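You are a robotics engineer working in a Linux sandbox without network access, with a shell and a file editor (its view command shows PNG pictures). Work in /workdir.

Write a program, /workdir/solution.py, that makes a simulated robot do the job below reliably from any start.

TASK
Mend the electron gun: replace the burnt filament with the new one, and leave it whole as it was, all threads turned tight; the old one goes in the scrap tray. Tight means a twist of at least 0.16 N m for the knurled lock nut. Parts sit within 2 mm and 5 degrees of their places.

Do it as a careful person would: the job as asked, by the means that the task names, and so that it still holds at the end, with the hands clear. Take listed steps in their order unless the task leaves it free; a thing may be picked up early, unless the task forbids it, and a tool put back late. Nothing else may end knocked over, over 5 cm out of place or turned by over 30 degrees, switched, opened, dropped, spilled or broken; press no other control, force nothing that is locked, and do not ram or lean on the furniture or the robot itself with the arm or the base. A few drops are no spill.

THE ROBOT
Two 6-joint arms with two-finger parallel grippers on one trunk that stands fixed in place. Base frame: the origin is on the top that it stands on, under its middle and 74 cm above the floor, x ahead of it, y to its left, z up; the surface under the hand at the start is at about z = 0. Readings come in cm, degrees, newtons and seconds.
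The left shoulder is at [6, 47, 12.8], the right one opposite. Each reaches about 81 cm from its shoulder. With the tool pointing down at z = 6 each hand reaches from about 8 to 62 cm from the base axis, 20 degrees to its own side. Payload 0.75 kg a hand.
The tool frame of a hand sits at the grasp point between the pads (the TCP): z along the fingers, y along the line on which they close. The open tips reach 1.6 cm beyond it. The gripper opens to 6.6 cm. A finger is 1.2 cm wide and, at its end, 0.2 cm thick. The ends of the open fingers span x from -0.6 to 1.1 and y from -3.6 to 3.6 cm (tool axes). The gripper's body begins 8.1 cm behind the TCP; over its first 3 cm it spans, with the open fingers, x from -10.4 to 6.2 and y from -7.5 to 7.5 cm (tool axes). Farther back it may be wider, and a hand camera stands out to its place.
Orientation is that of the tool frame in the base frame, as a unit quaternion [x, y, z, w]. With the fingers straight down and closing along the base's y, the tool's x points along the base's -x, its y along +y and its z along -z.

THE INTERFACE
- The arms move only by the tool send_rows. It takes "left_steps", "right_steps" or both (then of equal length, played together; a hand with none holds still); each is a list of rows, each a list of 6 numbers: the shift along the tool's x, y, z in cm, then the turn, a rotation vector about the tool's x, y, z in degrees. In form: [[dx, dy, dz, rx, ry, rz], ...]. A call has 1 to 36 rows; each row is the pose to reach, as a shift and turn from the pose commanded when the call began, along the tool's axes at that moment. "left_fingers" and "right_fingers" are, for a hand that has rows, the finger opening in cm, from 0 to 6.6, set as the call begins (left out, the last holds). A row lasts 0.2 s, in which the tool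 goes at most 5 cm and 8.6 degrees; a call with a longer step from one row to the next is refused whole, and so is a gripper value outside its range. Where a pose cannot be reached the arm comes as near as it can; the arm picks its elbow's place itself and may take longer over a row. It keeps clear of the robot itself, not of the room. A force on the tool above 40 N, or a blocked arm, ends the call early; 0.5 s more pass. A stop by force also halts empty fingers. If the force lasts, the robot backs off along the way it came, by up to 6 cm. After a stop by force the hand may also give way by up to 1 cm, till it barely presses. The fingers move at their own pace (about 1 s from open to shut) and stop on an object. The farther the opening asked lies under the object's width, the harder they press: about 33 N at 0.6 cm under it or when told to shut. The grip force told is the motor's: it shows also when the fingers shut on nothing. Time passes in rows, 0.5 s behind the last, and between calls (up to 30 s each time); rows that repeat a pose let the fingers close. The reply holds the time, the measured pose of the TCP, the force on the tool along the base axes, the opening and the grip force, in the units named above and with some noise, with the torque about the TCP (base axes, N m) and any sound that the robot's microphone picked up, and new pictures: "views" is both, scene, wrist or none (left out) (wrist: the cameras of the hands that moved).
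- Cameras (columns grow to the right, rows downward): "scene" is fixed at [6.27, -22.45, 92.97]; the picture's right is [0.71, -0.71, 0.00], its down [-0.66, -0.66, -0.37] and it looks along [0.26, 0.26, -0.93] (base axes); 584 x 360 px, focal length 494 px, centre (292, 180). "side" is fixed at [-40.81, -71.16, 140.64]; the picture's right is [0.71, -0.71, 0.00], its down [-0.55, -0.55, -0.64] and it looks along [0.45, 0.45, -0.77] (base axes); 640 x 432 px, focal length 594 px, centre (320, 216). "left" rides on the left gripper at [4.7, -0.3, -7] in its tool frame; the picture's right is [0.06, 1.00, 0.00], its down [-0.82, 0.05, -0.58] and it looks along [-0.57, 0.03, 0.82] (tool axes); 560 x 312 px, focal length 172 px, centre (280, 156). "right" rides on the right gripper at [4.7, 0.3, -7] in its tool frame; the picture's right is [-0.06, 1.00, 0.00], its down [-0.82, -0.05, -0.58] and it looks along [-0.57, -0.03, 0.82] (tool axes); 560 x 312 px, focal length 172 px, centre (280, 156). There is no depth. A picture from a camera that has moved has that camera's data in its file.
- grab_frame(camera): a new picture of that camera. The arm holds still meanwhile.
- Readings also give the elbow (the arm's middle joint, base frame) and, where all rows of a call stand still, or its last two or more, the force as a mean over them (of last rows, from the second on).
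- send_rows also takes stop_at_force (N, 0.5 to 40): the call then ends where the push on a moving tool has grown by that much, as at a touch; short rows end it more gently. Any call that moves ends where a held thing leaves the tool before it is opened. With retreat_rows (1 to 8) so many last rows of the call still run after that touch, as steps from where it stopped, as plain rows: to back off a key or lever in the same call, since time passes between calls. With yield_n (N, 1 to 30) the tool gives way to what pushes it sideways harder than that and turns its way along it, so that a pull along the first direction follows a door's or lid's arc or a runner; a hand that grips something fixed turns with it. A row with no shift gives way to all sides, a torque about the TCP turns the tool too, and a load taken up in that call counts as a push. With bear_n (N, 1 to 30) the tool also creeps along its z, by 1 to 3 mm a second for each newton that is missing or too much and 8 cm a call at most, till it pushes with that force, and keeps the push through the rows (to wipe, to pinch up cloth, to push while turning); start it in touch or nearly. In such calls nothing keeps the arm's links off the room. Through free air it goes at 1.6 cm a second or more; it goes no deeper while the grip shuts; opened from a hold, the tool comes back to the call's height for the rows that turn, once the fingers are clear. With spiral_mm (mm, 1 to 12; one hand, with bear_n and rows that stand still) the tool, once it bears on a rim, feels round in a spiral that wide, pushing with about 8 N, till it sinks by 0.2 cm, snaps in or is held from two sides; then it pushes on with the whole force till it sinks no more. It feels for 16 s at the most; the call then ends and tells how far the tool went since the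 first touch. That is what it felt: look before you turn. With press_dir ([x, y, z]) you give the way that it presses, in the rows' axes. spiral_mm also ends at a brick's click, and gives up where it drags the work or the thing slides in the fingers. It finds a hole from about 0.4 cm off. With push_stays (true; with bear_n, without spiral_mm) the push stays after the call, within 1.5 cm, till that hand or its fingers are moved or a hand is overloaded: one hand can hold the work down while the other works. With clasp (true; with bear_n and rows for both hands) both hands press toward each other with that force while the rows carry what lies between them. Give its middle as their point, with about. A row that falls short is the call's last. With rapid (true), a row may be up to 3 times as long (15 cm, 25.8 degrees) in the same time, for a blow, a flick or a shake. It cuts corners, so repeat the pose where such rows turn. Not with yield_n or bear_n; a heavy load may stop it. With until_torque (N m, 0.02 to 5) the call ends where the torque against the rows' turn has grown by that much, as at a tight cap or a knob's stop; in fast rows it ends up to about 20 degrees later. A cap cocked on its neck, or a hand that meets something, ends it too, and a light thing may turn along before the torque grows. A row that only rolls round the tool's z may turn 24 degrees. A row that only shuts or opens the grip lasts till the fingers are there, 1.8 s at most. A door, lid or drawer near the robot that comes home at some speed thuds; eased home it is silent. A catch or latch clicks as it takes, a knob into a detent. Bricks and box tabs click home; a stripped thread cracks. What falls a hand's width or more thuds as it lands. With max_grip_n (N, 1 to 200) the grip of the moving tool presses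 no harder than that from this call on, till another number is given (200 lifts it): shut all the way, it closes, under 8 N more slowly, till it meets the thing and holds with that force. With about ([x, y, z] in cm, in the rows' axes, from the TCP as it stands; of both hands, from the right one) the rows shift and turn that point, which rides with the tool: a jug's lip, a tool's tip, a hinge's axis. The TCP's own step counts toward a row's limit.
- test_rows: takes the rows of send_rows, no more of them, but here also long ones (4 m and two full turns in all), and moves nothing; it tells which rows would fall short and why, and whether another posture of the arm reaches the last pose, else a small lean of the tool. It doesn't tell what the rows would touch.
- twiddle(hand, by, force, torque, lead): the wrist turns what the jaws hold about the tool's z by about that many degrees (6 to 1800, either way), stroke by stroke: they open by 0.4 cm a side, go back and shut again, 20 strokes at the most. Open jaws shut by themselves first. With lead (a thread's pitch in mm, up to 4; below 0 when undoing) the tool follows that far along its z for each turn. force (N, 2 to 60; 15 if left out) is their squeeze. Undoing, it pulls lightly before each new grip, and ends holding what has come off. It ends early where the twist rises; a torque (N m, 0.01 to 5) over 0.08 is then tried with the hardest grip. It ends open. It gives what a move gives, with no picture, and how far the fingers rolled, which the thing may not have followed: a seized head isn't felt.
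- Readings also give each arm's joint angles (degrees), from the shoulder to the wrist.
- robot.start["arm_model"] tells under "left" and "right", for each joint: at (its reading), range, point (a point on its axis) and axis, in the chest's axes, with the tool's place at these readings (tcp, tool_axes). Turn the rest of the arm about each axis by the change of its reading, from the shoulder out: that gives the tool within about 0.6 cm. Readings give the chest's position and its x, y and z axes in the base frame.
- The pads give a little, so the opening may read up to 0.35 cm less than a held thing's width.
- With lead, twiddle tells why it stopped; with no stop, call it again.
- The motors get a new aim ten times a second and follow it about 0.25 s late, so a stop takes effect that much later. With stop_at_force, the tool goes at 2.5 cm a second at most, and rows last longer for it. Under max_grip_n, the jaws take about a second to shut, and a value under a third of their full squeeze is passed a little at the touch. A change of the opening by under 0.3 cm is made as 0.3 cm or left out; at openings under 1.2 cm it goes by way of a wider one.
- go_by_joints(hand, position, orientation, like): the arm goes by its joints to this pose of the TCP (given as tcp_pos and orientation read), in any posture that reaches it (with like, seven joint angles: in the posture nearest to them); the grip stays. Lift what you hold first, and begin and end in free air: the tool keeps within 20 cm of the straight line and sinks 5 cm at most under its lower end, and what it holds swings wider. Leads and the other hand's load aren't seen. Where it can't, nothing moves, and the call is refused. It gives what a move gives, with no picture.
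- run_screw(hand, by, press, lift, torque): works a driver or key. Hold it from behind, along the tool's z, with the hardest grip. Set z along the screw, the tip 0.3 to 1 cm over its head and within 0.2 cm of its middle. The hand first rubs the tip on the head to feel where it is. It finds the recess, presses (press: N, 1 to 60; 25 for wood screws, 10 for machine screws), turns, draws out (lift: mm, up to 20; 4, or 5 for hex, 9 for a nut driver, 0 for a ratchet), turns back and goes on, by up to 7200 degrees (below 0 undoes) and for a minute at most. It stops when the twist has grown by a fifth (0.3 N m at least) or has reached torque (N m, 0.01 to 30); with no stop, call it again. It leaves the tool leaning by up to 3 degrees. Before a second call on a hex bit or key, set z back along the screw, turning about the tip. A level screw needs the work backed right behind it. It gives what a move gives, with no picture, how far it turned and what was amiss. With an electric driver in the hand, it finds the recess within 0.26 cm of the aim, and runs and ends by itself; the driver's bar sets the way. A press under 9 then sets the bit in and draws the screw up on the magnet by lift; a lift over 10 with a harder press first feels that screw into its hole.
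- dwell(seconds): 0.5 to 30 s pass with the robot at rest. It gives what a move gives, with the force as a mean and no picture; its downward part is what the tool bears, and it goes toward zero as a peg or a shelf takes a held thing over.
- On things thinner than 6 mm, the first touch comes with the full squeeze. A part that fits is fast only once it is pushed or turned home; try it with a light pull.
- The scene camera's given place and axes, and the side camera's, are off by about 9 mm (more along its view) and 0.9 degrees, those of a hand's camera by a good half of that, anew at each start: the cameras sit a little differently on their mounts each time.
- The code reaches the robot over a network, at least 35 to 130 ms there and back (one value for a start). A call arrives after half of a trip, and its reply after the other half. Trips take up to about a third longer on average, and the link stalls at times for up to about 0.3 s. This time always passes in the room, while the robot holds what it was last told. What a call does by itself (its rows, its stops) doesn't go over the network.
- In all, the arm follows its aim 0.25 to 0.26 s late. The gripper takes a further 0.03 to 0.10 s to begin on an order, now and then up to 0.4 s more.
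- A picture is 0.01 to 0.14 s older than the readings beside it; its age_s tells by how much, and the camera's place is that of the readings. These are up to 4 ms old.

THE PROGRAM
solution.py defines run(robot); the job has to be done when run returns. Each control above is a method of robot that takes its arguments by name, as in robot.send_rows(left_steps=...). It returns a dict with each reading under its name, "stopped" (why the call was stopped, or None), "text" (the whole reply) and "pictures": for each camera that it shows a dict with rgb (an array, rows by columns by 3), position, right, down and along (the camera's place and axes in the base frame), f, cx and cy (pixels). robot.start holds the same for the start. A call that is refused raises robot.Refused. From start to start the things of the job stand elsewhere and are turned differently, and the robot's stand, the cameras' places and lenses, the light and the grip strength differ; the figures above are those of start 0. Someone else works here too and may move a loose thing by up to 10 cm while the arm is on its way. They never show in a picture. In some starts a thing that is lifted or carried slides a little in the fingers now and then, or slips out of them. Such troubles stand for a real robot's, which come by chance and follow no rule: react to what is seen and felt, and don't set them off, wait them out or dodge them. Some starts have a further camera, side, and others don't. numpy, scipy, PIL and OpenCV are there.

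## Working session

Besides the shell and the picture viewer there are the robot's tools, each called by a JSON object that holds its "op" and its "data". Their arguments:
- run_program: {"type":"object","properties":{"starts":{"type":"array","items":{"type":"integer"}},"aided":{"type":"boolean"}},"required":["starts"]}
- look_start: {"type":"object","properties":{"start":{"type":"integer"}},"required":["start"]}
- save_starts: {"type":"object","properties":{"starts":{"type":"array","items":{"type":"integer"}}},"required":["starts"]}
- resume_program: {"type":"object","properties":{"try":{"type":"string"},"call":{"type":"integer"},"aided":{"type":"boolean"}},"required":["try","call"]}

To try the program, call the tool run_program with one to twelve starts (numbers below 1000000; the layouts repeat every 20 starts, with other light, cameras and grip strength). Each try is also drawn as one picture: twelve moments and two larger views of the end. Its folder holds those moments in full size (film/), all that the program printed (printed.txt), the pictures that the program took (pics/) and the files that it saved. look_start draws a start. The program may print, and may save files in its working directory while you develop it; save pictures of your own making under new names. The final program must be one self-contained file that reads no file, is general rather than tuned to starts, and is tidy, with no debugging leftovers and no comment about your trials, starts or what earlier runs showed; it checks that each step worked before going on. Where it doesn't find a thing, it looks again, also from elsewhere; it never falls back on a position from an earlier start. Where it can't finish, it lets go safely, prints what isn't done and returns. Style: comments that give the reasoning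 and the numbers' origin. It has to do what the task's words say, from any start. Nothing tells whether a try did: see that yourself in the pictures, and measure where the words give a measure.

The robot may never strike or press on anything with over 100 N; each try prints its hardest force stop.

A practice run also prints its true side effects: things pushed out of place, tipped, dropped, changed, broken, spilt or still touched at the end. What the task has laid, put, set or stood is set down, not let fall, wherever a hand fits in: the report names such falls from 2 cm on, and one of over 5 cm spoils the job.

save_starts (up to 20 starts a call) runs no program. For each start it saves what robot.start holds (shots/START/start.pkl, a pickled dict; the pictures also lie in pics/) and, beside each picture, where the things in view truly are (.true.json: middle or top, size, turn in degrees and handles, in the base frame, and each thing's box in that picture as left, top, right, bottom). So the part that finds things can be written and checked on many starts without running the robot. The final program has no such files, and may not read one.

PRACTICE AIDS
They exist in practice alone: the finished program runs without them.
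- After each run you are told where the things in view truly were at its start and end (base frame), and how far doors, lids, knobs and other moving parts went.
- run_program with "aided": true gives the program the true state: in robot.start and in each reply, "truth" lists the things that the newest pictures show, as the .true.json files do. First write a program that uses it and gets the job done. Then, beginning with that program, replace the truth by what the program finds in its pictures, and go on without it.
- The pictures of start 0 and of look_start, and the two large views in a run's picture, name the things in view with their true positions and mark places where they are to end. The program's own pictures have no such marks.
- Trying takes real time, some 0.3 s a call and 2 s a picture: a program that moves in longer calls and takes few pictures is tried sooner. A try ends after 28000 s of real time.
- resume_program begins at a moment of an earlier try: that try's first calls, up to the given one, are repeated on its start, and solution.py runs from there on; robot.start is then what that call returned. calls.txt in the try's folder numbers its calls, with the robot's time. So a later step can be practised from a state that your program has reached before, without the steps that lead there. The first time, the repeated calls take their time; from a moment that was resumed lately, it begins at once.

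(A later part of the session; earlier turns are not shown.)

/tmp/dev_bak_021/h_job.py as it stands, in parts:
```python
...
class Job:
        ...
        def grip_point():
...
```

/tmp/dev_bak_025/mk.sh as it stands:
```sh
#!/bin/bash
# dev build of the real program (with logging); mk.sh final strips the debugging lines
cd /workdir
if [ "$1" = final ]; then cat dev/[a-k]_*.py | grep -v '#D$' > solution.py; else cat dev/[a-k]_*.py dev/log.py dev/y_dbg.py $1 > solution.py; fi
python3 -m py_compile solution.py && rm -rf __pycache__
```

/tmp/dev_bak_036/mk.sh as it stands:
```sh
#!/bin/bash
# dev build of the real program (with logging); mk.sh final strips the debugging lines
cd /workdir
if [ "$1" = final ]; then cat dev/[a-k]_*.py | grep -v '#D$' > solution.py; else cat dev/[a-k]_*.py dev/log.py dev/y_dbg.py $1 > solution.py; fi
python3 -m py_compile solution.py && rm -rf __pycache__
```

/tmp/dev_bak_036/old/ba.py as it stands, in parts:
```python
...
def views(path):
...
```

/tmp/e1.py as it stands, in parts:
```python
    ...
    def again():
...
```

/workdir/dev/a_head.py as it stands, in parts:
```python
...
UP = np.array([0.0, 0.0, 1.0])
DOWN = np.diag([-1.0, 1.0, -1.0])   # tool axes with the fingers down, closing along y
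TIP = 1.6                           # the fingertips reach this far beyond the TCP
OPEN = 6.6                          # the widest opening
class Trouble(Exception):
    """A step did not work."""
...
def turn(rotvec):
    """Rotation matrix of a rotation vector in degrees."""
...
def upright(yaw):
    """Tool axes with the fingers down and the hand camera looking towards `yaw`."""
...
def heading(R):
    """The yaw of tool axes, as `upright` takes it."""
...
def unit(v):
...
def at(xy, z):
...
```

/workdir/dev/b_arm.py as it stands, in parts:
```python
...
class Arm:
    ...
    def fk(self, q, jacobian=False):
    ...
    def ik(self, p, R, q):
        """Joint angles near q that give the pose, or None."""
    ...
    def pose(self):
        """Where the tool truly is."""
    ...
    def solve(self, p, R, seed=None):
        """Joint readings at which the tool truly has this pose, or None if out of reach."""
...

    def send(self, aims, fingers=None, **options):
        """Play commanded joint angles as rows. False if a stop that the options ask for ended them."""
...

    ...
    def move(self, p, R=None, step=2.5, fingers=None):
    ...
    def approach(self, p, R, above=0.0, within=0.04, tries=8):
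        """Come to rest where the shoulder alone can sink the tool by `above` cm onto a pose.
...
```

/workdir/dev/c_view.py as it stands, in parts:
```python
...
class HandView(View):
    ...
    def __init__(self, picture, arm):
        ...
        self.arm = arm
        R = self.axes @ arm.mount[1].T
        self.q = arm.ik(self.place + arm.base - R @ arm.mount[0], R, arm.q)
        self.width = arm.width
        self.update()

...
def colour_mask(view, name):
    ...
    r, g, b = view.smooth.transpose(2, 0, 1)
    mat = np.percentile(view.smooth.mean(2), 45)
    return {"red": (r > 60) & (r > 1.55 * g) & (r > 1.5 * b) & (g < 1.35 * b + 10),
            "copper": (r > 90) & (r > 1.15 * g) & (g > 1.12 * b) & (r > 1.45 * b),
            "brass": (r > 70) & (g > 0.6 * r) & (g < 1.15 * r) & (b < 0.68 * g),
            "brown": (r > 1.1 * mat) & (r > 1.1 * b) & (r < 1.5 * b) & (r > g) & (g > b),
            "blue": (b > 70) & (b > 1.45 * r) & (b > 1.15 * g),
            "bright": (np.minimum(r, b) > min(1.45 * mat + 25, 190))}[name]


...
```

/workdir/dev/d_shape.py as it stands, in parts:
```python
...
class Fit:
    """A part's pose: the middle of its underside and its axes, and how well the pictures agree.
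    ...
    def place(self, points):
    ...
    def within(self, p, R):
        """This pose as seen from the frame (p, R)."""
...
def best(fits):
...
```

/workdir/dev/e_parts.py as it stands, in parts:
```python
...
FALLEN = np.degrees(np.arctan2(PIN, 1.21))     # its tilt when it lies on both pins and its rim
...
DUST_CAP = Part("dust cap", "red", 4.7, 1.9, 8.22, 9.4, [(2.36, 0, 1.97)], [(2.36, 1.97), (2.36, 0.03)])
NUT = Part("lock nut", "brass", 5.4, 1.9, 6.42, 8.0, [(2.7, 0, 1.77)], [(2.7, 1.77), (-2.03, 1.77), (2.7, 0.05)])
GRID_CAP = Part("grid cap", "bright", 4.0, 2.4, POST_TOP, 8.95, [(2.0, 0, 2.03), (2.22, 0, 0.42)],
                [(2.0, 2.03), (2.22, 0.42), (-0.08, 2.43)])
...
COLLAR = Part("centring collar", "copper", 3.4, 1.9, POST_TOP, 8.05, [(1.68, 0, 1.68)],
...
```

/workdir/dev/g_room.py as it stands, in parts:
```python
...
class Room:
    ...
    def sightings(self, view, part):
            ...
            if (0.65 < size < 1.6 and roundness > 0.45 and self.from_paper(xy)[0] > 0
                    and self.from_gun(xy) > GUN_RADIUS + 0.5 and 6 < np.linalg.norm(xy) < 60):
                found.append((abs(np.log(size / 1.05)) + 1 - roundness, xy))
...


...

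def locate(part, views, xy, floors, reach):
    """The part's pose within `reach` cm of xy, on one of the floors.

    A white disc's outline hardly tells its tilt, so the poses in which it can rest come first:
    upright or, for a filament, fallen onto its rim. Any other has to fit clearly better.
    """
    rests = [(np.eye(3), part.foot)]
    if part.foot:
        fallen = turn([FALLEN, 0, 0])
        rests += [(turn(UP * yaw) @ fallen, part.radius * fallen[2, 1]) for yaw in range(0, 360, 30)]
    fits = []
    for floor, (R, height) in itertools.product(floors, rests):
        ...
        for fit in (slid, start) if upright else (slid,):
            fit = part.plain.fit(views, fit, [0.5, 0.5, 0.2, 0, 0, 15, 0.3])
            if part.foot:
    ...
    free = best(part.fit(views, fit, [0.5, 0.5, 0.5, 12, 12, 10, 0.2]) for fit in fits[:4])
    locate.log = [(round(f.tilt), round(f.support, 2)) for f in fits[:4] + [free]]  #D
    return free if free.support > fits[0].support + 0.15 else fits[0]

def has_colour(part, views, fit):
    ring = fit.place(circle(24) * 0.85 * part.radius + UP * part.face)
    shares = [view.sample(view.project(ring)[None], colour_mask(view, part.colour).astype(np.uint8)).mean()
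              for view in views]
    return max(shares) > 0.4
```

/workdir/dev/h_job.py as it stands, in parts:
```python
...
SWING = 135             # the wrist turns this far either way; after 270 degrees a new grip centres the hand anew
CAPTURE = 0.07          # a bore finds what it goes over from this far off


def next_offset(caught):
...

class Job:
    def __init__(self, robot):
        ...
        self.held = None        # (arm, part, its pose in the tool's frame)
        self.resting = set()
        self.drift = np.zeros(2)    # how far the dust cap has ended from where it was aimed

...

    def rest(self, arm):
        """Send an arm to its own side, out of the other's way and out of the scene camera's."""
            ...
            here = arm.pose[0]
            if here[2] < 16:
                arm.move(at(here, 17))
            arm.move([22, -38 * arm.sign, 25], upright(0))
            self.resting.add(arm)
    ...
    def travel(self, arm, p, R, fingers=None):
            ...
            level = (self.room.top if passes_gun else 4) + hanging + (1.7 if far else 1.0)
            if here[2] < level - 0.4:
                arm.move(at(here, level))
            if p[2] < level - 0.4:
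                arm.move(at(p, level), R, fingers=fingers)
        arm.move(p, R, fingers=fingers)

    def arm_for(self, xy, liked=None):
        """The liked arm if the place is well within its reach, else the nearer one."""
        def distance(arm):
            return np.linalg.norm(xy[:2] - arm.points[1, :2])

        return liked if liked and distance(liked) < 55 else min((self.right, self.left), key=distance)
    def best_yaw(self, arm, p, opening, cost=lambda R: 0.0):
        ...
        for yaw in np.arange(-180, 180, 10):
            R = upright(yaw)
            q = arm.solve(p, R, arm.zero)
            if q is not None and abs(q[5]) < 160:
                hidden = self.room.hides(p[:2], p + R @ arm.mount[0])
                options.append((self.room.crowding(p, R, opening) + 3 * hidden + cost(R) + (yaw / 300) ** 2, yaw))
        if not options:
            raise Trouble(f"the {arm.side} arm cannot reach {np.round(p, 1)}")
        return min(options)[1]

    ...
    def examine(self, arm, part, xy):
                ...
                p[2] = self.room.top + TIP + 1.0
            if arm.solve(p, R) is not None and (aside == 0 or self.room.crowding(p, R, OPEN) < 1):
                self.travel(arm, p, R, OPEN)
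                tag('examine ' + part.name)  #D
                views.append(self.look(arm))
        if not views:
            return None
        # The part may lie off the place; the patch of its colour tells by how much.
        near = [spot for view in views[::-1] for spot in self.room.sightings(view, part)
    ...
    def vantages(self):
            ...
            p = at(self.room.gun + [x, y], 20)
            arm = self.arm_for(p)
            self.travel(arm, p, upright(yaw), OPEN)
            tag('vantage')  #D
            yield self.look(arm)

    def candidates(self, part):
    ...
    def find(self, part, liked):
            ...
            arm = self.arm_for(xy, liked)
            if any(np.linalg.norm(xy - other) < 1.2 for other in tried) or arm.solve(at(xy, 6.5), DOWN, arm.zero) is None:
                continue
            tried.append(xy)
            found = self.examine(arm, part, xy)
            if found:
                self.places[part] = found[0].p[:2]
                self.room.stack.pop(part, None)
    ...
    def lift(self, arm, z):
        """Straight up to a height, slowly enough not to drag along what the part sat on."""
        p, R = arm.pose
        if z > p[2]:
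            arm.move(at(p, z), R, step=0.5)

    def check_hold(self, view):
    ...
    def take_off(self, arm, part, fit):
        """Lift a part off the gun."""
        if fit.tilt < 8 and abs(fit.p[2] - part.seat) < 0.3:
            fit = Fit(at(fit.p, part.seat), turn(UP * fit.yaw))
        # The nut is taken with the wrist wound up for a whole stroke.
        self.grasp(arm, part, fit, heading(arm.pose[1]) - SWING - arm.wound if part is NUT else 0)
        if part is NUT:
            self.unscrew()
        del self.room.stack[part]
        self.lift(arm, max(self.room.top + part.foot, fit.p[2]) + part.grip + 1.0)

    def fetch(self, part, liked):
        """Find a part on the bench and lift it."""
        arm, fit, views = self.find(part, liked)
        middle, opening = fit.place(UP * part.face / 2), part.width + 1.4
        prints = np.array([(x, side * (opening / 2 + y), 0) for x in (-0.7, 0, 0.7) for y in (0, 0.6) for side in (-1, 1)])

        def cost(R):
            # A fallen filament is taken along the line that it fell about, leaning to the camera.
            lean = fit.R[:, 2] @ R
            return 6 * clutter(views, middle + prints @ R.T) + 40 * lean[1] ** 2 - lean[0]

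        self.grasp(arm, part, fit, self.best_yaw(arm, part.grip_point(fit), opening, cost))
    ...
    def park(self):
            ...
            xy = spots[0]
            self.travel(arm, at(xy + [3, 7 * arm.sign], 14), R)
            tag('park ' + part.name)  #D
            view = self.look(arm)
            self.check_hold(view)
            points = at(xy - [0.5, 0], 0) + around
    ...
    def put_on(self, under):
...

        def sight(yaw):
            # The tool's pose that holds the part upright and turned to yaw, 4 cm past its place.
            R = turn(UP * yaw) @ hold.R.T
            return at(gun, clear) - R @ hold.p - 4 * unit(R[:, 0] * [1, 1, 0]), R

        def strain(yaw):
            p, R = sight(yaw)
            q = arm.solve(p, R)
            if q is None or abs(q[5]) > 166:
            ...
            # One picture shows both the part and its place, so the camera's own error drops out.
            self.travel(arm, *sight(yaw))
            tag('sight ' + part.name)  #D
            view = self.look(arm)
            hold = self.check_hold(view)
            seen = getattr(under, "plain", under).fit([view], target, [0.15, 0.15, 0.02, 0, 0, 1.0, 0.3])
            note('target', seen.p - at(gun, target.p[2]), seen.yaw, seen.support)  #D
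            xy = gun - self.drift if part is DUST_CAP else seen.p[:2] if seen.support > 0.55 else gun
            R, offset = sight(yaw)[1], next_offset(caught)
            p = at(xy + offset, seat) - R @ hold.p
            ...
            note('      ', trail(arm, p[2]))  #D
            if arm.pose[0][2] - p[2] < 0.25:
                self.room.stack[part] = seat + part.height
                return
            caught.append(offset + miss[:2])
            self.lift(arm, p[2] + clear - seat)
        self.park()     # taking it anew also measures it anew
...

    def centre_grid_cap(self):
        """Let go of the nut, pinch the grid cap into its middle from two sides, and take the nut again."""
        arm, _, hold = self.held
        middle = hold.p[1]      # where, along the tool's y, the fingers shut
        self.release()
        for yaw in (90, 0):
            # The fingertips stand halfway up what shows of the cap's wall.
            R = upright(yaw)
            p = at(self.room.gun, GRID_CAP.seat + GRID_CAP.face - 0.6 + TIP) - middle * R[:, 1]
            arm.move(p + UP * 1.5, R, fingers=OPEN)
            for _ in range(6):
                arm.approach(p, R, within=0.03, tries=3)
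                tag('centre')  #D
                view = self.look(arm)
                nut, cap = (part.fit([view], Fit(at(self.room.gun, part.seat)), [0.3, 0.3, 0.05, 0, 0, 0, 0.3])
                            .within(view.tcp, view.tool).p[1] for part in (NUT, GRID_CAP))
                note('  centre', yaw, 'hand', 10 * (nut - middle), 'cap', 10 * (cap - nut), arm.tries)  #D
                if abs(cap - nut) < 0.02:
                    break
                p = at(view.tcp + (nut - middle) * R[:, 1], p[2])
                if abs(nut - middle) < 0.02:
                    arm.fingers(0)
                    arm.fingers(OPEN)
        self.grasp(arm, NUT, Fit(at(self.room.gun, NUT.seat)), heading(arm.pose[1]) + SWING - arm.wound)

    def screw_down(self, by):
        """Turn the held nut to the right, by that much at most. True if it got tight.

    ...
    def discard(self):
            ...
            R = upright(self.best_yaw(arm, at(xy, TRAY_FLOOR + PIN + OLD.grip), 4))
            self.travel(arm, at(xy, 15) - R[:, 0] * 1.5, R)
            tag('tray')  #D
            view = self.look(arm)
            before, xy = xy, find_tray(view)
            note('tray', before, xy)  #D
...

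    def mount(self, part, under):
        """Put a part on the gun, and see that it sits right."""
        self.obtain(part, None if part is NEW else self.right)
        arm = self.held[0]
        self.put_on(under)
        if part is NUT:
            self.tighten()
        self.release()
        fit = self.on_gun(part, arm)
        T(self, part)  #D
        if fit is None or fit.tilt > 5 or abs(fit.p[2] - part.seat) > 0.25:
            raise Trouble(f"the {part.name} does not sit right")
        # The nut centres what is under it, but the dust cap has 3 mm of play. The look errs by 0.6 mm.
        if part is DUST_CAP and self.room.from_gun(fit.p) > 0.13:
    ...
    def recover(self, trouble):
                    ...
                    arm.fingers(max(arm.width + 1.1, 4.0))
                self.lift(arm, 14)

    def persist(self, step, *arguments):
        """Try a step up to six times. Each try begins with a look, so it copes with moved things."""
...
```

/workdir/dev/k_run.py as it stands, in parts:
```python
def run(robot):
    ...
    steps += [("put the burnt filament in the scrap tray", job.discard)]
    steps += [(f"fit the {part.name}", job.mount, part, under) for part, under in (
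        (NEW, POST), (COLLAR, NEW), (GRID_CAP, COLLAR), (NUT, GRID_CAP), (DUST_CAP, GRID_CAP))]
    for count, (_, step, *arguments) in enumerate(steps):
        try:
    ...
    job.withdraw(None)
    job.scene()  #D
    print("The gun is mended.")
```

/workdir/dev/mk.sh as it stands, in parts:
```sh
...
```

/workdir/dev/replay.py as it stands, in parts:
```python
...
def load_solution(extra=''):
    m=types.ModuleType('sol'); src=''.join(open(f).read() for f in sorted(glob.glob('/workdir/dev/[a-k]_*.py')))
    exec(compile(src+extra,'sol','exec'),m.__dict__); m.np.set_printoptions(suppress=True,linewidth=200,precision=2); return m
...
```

View /tmp/a.png

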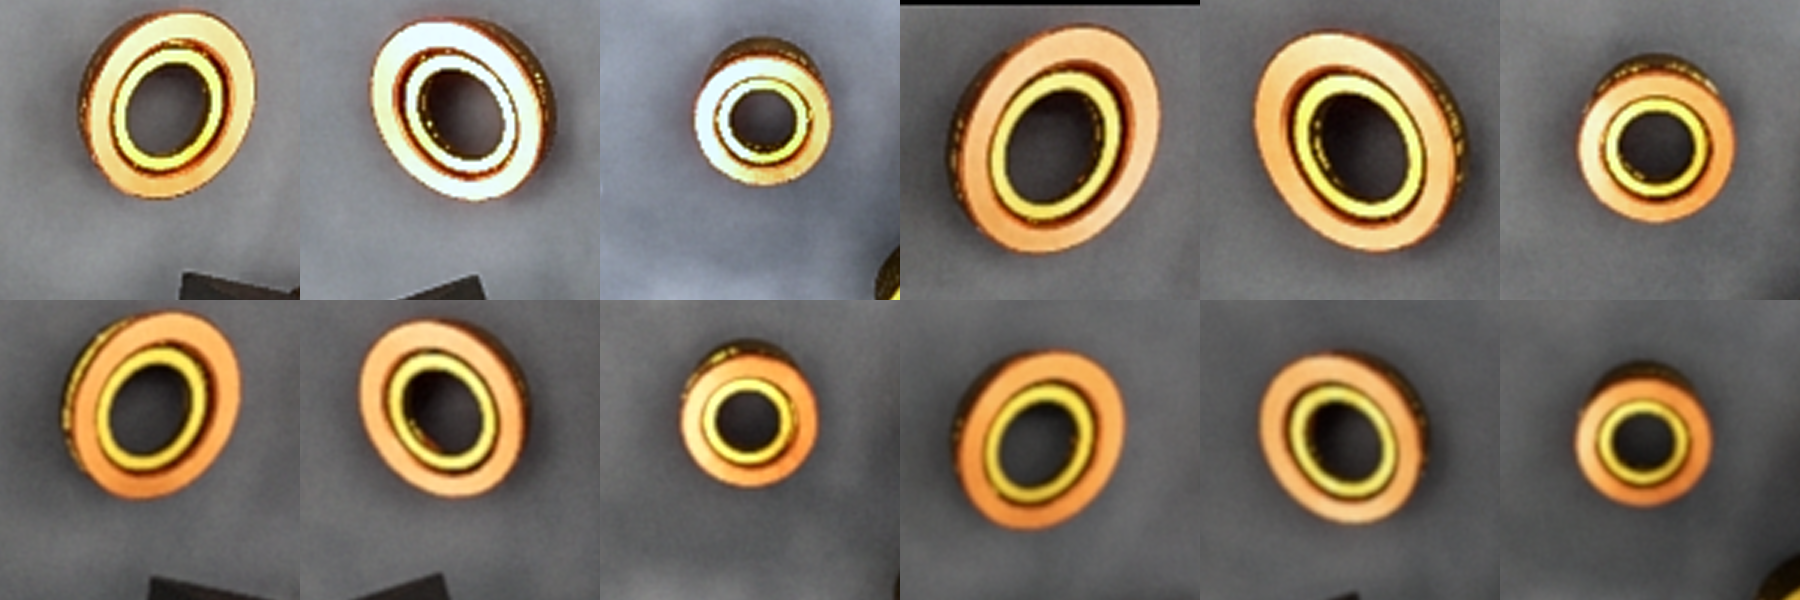

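```bash
cd /workdir && python3 - <<'E'
def sub(f,*pairs):
    s=open('/workdir/dev/'+f).read()
    for a,b in pairs:
        assert s.count(a)==1,(f,a,s.count(a))
        s=s.replace(a,b)
    open('/workdir/dev/'+f,'w').write(s)
sub('c_view.py',
("""        R = self.axes @ arm.mount[1].T
        self.q = arm.ik(self.place + arm.base - R @ arm.mount[0], R, arm.q)
""","""        # The picture tells the hand's turn most finely. Its place is the TCP's reading, as for moves.
        self.q = arm.ik(arm.fk(arm.q)[0], self.axes @ arm.mount[1].T, arm.q)
"""),
("""            "copper": (r > 90) & (r > 1.15 * g) & (g > 1.12 * b) & (r > 1.45 * b),
""","""            "copper": (r > 90) & (r > 1.15 * g) & (g > 1.12 * b) & (r > 1.45 * b) | glare,
"""),
("""            "brass": (r > 70) & (g > 0.6 * r) & (g < 1.15 * r) & (b < 0.68 * g),
""","""            "brass": (r > 70) & (g > 0.6 * r) & (g < 1.15 * r) & (b < 0.68 * g),
"""),
("""    mat = np.percentile(view.smooth.mean(2), 45)
""","""    mat, glare = np.percentile(view.smooth.mean(2), 45), (r > 225) & (r > 1.2 * b)
"""),
("""            "blue": (b > 70) & (b > 1.45 * r) & (b > 1.15 * g),
""",""))
sub('b_arm.py',
("""    def send(self, aims""","""    def reachable(self, p, R):
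        \"\"\"The place p, drawn in towards the shoulder as far as is needed to reach it at ease.\"\"\"
        inward = unit(at(self.points[1] - p, 0))
        for by in np.arange(0, 10, 0.5):
            q = self.solve(p + by * inward, R)
            if q is not None and q[2] > 27:
                return p + by * inward
        return p

    def send(self, aims"""))
sub('g_room.py',
("and 6 < np.linalg.norm(xy) < 60)","and 7 < np.linalg.norm(xy) < 60)"),
("""def locate(part, views, xy, floors, reach):
    \"\"\"The part's pose within `reach` cm of xy, on one of the floors.

    A white disc's outline hardly tells its tilt, so the poses in which it can rest come first:
    upright or, for a filament, fallen onto its rim. Any other has to fit clearly better.
    \"\"\"
    rests = [(np.eye(3), part.foot)]
    if part.foot:
        fallen = turn([FALLEN, 0, 0])
        rests += [(turn(UP * yaw) @ fallen, part.radius * fallen[2, 1]) for yaw in range(0, 360, 30)]
""","""def locate(part, views, xy, floors, reach, leans=()):
    \"\"\"The part's pose within `reach` cm of xy, on one of the floors.

    A white disc's outline hardly tells its tilt, so the poses in which it can rest come first:
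    upright, leaning on its rim by one of the `leans` or, for a filament, fallen onto its rim.
    Any other has to fit clearly better.
    \"\"\"
    rests = [(np.eye(3), part.foot)]
    for lean in [FALLEN] if part.foot else leans:
        fallen = turn([lean, 0, 0])
        rests += [(turn(UP * yaw) @ fallen, part.radius * fallen[2, 1]) for yaw in range(0, 360, 30)]
"""),
("fit = part.plain.fit(views, fit, [0.5, 0.5, 0.2, 0, 0, 15, 0.3])","fit = part.plain.fit(views, fit, [0.5, 0.5, 0.2, 0, 0, 15, 0.3])"),
("""def has_colour(part, views, fit):
    ring""","""def has_colour(part, views, fit):
    \"\"\"Glare can wash a colour out, so a very good fit will do instead; only the two filaments are shaped alike.\"\"\"
    ring"""),
("    return max(shares) > 0.4\n","    return max(shares) > 0.4 or fit.support > 0.75 and not part.foot\n"),
("(round(f.tilt), round(f.support, 2))","(round(f.tilt), float(round(f.support, 2)))"))
sub('h_job.py',
("""            if here[2] < 16:
                arm.move(at(here, 17))
""","""            if here[2] < 16:
                self.rise(arm, 17)
"""),
("""    def rest(self, arm):""","""    def rise(self, arm, z):
        \"\"\"Up to a height; where the arm's reach or the camera's pole is in the way, aslant.\"\"\"
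        p, R = arm.pose
        outward = at(p, 0) * max(0, 12 / np.linalg.norm(p[:2]) - 1) * 2
        if z > p[2]:
            arm.move(arm.reachable(at(p + outward, z), R))

    def rest(self, arm):"""),
("""            if here[2] < level - 0.4:
                arm.move(at(here, level))
            if p[2] < level - 0.4:
                arm.move(at(p, level), R, fingers=fingers)
        arm.move(p, R, fingers=fingers)
""","""            if here[2] < level - 0.4:
                self.rise(arm, level)
            if p[2] < level - 0.4:
                arm.move(arm.reachable(at(p, level), R), R, fingers=fingers)
        arm.move(p, R, fingers=fingers)

    def look_from(self, arm, p, R):
        \"\"\"A picture from a pose, or from as near it as the arm reaches.\"\"\"
        self.travel(arm, arm.reachable(p, R), R, OPEN)
        return self.look(arm)
"""),
("""            R = upright(yaw)
            p = at(self.room.gun, z) - ahead * R[:, 0]
            if ahead < 0 or arm.solve(p + UP, R) is not None:
                self.travel(arm, p, R, OPEN)
                tag('gun ' + part.name)  #D
                views.append(self.look(arm))
        fit = locate(part, views, self.room.gun, np.array([0, 0.6]) + part.seat - part.foot, 0.6)
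""","""            R = upright(yaw)
            tag('gun ' + part.name)  #D
            views.append(self.look_from(arm, at(self.room.gun, z) - ahead * R[:, 0], R))
        floors = np.array([0, 0.6]) + part.seat - part.foot
        fit = locate(part, views, self.room.gun, floors, 0.6)
        if fit.support < 0.55:
            fit = best([fit, locate(part, views, self.room.gun, floors + 0.2, 1.5, leans=(15, 30))])
"""),
("""            if arm.solve(p, R) is not None and (aside == 0 or self.room.crowding(p, R, OPEN) < 1):
                self.travel(arm, p, R, OPEN)
                tag('examine ' + part.name)  #D
                views.append(self.look(arm))
        if not views:
            return None
""","""            if aside == 0 or self.room.crowding(arm.reachable(p, R), R, OPEN) < 1:
                tag('examine ' + part.name)  #D
                views.append(self.look_from(arm, p, R))
"""),
("""            arm = self.arm_for(p)
            self.travel(arm, p, upright(yaw), OPEN)
            tag('vantage')  #D
            yield self.look(arm)
""","""            tag('vantage')  #D
            yield self.look_from(self.arm_for(p), p, upright(yaw))
"""),
("""            if any(np.linalg.norm(xy - other) < 1.2 for other in tried) or arm.solve(at(xy, 6.5), DOWN, arm.zero) is None:
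                continue
            tried.append(xy)
            found = self.examine(arm, part, xy)
            if found:
""","""            if any(np.linalg.norm(xy - other) < 1.2 for other in tried):
                continue
            tried.append(xy)
            try:
                found = self.examine(arm, part, xy)
            except Trouble:     # a place that the hand cannot get to must not end the search
                self.rise(arm, 14)
                continue
            if found:
"""),
("""        if fit.tilt < 8 and abs(fit.p[2] - part.seat) < 0.3:
            fit = Fit(at(fit.p, part.seat), turn(UP * fit.yaw))
        # The nut is taken with the wrist wound up for a whole stroke.
        self.grasp(arm, part, fit, heading(arm.pose[1]) - SWING - arm.wound if part is NUT else 0)
""","""        # The nut is taken with the wrist wound up for a whole stroke.
        yaw = heading(arm.pose[1]) - SWING - arm.wound if part is NUT else 0
        if fit.tilt > 8:
            yaw = self.best_yaw(arm, part.grip_point(fit), part.width, lambda R: askew(fit, R))
        elif abs(fit.p[2] - part.seat) < 0.3:
            fit = Fit(at(fit.p, part.seat), turn(UP * fit.yaw))
        self.grasp(arm, part, fit, yaw)
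"""),
("""        def cost(R):
            # A fallen filament is taken along the line that it fell about, leaning to the camera.
            lean = fit.R[:, 2] @ R
            return 6 * clutter(views, middle + prints @ R.T) + 40 * lean[1] ** 2 - lean[0]
""","""        def cost(R):
            return 6 * clutter(views, middle + prints @ R.T) + askew(fit, R)
"""),
("""class Job:""","""def askew(fit, R):
    \"\"\"A cost: a part that leans is best taken along the line that it fell about, leaning to the camera.\"\"\"
    lean = fit.R[:, 2] @ R
    return 40 * lean[1] ** 2 - lean[0]


class Job:"""),
("""            self.travel(arm, at(xy + [3, 7 * arm.sign], 14), R)
            tag('park ' + part.name)  #D
            view = self.look(arm)
""","""            tag('park ' + part.name)  #D
            view = self.look_from(arm, at(xy + [3, 7 * arm.sign], 14), R)
"""),
("""            self.travel(arm, at(xy, 15) - R[:, 0] * 1.5, R)
            tag('tray')  #D
            view = self.look(arm)
""","""            tag('tray')  #D
            view = self.look_from(arm, at(xy, 15) - R[:, 0] * 1.5, R)
"""),
("""        def sight(yaw):
            # The tool's pose that holds the part upright and turned to yaw, 4 cm past its place.
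            R = turn(UP * yaw) @ hold.R.T
            return at(gun, clear) - R @ hold.p - 4 * unit(R[:, 0] * [1, 1, 0]), R

        def strain(yaw):
            p, R = sight(yaw)
""","""        def over(yaw, past=0):
            # The tool's pose that holds the part upright and turned to yaw, over its place or past it.
            R = turn(UP * yaw) @ hold.R.T
            return at(gun, clear) - R @ hold.p - past * unit(R[:, 0] * [1, 1, 0]), R

        def strain(yaw):
            p, R = over(yaw)
"""),
("""            self.travel(arm, *sight(yaw))
            tag('sight ' + part.name)  #D
            view = self.look(arm)
""","""            tag('sight ' + part.name)  #D
            view = self.look_from(arm, *over(yaw, 4))
"""),
("""            xy = gun - self.drift if""","""            if under in (COLLAR, GRID_CAP) and seen.support < 0.35 and self.sound is not under:
                self.park()
                self.persist(self.mount, under)
                raise Trouble(f"the {under.name} had to be seen to first")
            xy = gun - self.drift if"""),
("R, offset = sight(yaw)[1], next_offset(caught)","R, offset = over(yaw)[1], next_offset(caught)"),
("""            if arm.pose[0][2] - p[2] < 0.25:
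                self.room.stack[part] = seat + part.height
                return
            caught.append(offset + miss[:2])
""","""            # Well inside its guide, a part is let go; drawn back, it could take along what is under it.
            if arm.pose[0][2] - p[2] < (0.25 if part is NUT else 0.55 * (part.mouth - seat)):
                self.room.stack[part] = seat + part.height
                return
            caught.append(offset + miss[:2])
            self.sound = None
"""),
("""        self.resting = set()
""","""        self.sound = None       # the part that was last seen to sit right on the gun
        self.resting = set()
"""),
("""        del self.room.stack[part]
        self.lift(""","""        del self.room.stack[part]
        self.sound = None
        self.lift("""),
("""    def mount(self, part, under):
        \"\"\"Put a part on the gun, and see that it sits right.\"\"\"
        self.obtain(part, None if part is NEW else self.right)
        arm = self.held[0]
        self.put_on(under)
        if part is NUT:
            self.tighten()
        self.release()
        fit = self.on_gun(part, arm)
        T(self, part)  #D
        if fit is None or fit.tilt > 5 or abs(fit.p[2] - part.seat) > 0.25:
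            raise Trouble(f"the {part.name} does not sit right")
""","""    def sits(self, part, arm):
        \"\"\"Look whether a part sits right on the gun; its pose if it does.\"\"\"
        fit = self.on_gun(part, arm)
        T(self, part)  #D
        if fit is None or fit.tilt > 5 or abs(fit.p[2] - part.seat) > 0.25:
            return None
        self.sound = part
        return fit

    def mount(self, part):
        \"\"\"Put a part on the gun, and see that it sits right.\"\"\"
        if self.held is None and part in self.room.stack and part not in (NUT, DUST_CAP) and self.sits(part, self.right):
            return
        self.obtain(part, None if part is NEW else self.right)
        arm = self.held[0]
        self.put_on(UNDER[part])
        if part is NUT:
            self.tighten()
        self.release()
        fit = self.sits(part, arm)
        if fit is None:
            raise Trouble(f"the {part.name} does not sit right")
"""),
("""                self.lift(arm, 14)

    def persist""","""                self.lift(arm, arm.pose[0][2] + 3 * (self.room is None or self.room.from_gun(arm.pose[0]) < 5))
                self.rise(arm, 14)

    def persist"""),
("""        p, R = arm.pose
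        if z > p[2]:
            arm.move(at(p, z), R, step=0.5)
""","""        p, R = arm.pose
        if z > p[2]:
            arm.move(arm.reachable(at(p, z), R), R, step=0.5)
"""),
("""CAPTURE = 0.07          # a bore finds what it goes over from this far off
""","""CAPTURE = 0.07          # a bore finds what it goes over from this far off
UNDER = {NEW: POST, COLLAR: NEW, GRID_CAP: COLLAR, NUT: GRID_CAP, DUST_CAP: GRID_CAP}     # what each goes over
"""))
sub('k_run.py',
("""    steps += [(f"fit the {part.name}", job.mount, part, under) for part, under in (
        (NEW, POST), (COLLAR, NEW), (GRID_CAP, COLLAR), (NUT, GRID_CAP), (DUST_CAP, GRID_CAP))]
""","""    steps += [(f"fit the {part.name}", job.mount, part) for part in UNDER]
"""),
("    job.scene()  #D\n","    robot.grab_frame(camera='scene')  #D\n"))
s=open('/workdir/dev/h_job.py').read()
a=s.index('    def centre_grid_cap(self):'); b=s.index('    def screw_down(self')
s=s[:a]+'''    def centre_grid_cap(self):
        """Let go of the nut, pinch the grid cap into its middle from two sides, and take the nut again."""
        arm, _, hold = self.held
        middle = hold.p[1]      # where, along the tool's y, the fingers shut
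        nut = Fit(at(self.room.gun, NUT.seat))
        self.release()
        for yaw in (90, 0):
            # The fingertips stand halfway up what shows of the cap's wall.
            R = upright(yaw)
            p = at(nut.p, GRID_CAP.seat + GRID_CAP.face - 0.6 + TIP) - middle * R[:, 1]
            arm.move(p + UP * 1.5, R, fingers=OPEN)
            for _ in range(8):
                arm.approach(p, R, tries=1)
                tag('centre')  #D
                view = self.look(arm)
                seen = NUT.fit([view], nut, [0.3, 0.3, 0.05, 0, 0, 0, 0.3])
                p = at(seen.p, p[2]) - middle * R[:, 1]
                miss = seen.within(view.tcp, view.tool).p[1] - middle
                note('  centre', yaw, 'hand', 10 * miss, 'cap', capoff(view, nut))  #D
                if abs(miss) < 0.015:
                    break
            arm.send([arm.aim] * 8, fingers=0, max_grip_n=3)
            arm.send([arm.aim] * 4, fingers=OPEN, max_grip_n=200)
            tag('centred'); note('  pinched', yaw, 'cap', capoff(self.look(arm), nut))  #D
        self.grasp(arm, NUT, nut, heading(arm.pose[1]) + SWING - arm.wound)

'''+s[b:]
open('/workdir/dev/h_job.py','w').write(s)
open('/workdir/dev/y_dbg.py','a').write('''
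def capoff(view,nut):
    n,c=(P.fit([view],Fit(at(nut.p,P.seat)),[0.3,0.3,0.05,0,0,0,0.3]).within(view.tcp,view.tool).p for P in (NUT,GRID_CAP))
    return 10*(c-n)[:2]
''')
E
dev/mk.sh && grep -n "survey.xy\|sightings" dev/h_job.py | head -0
```

```text
(no output)
```

```bash
cd /workdir && cat > /tmp/sub.py <<'E'
def sub(f,*pairs):
    s=open('/workdir/dev/'+f).read()
    for a,b in pairs:
        assert s.count(a)==1,(f,a,s.count(a))
        s=s.replace(a,b)
    open('/workdir/dev/'+f,'w').write(s)
E
python3 - <<'E'
import sys; sys.path.insert(0,'/tmp')
from sub import sub
sub('h_job.py',
("if under in (COLLAR, GRID_CAP) and seen.support < 0.35","if part in (GRID_CAP, NUT) and seen.support < 0.35"),
("""        elif abs(fit.p[2] - part.seat) < 0.3:
            fit = Fit(at(fit.p, part.seat), turn(UP * fit.yaw))
        self.grasp(arm, part, fit, yaw)
""","""        self.grasp(arm, part, settled(fit, part.seat), yaw)
"""),
("""        arm, fit, views = self.find(part, liked)
""","""        arm, fit, views = self.find(part, liked)
        fit = settled(settled(fit, part.foot), PLATE_TOP + part.foot)
"""),
("""def askew(fit, R):""","""def settled(fit, z):
    \"\"\"A pose that is nearly upright at the height z, made exactly so: glare puts fits up to 3 mm off in height.\"\"\"
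    if fit.tilt < 8 and abs(fit.p[2] - z) < 0.35:
        return Fit(at(fit.p, z), turn(UP * fit.yaw), fit.swell)
    return fit


def askew(fit, R):"""),
("""            arm.send([arm.aim] * 4, fingers=OPEN, max_grip_n=200)
            tag('centred'); note('  pinched', yaw, 'cap', capoff(self.look(arm), nut))  #D
""","""            width = arm.width  #D
            arm.send([arm.aim] * 4, fingers=OPEN, max_grip_n=200)
            tag('centred'); note('  pinched', yaw, width, 'cap', capoff(self.look(arm), nut))  #D
"""))
E
dev/mk.sh
```

```text
(no output)
```

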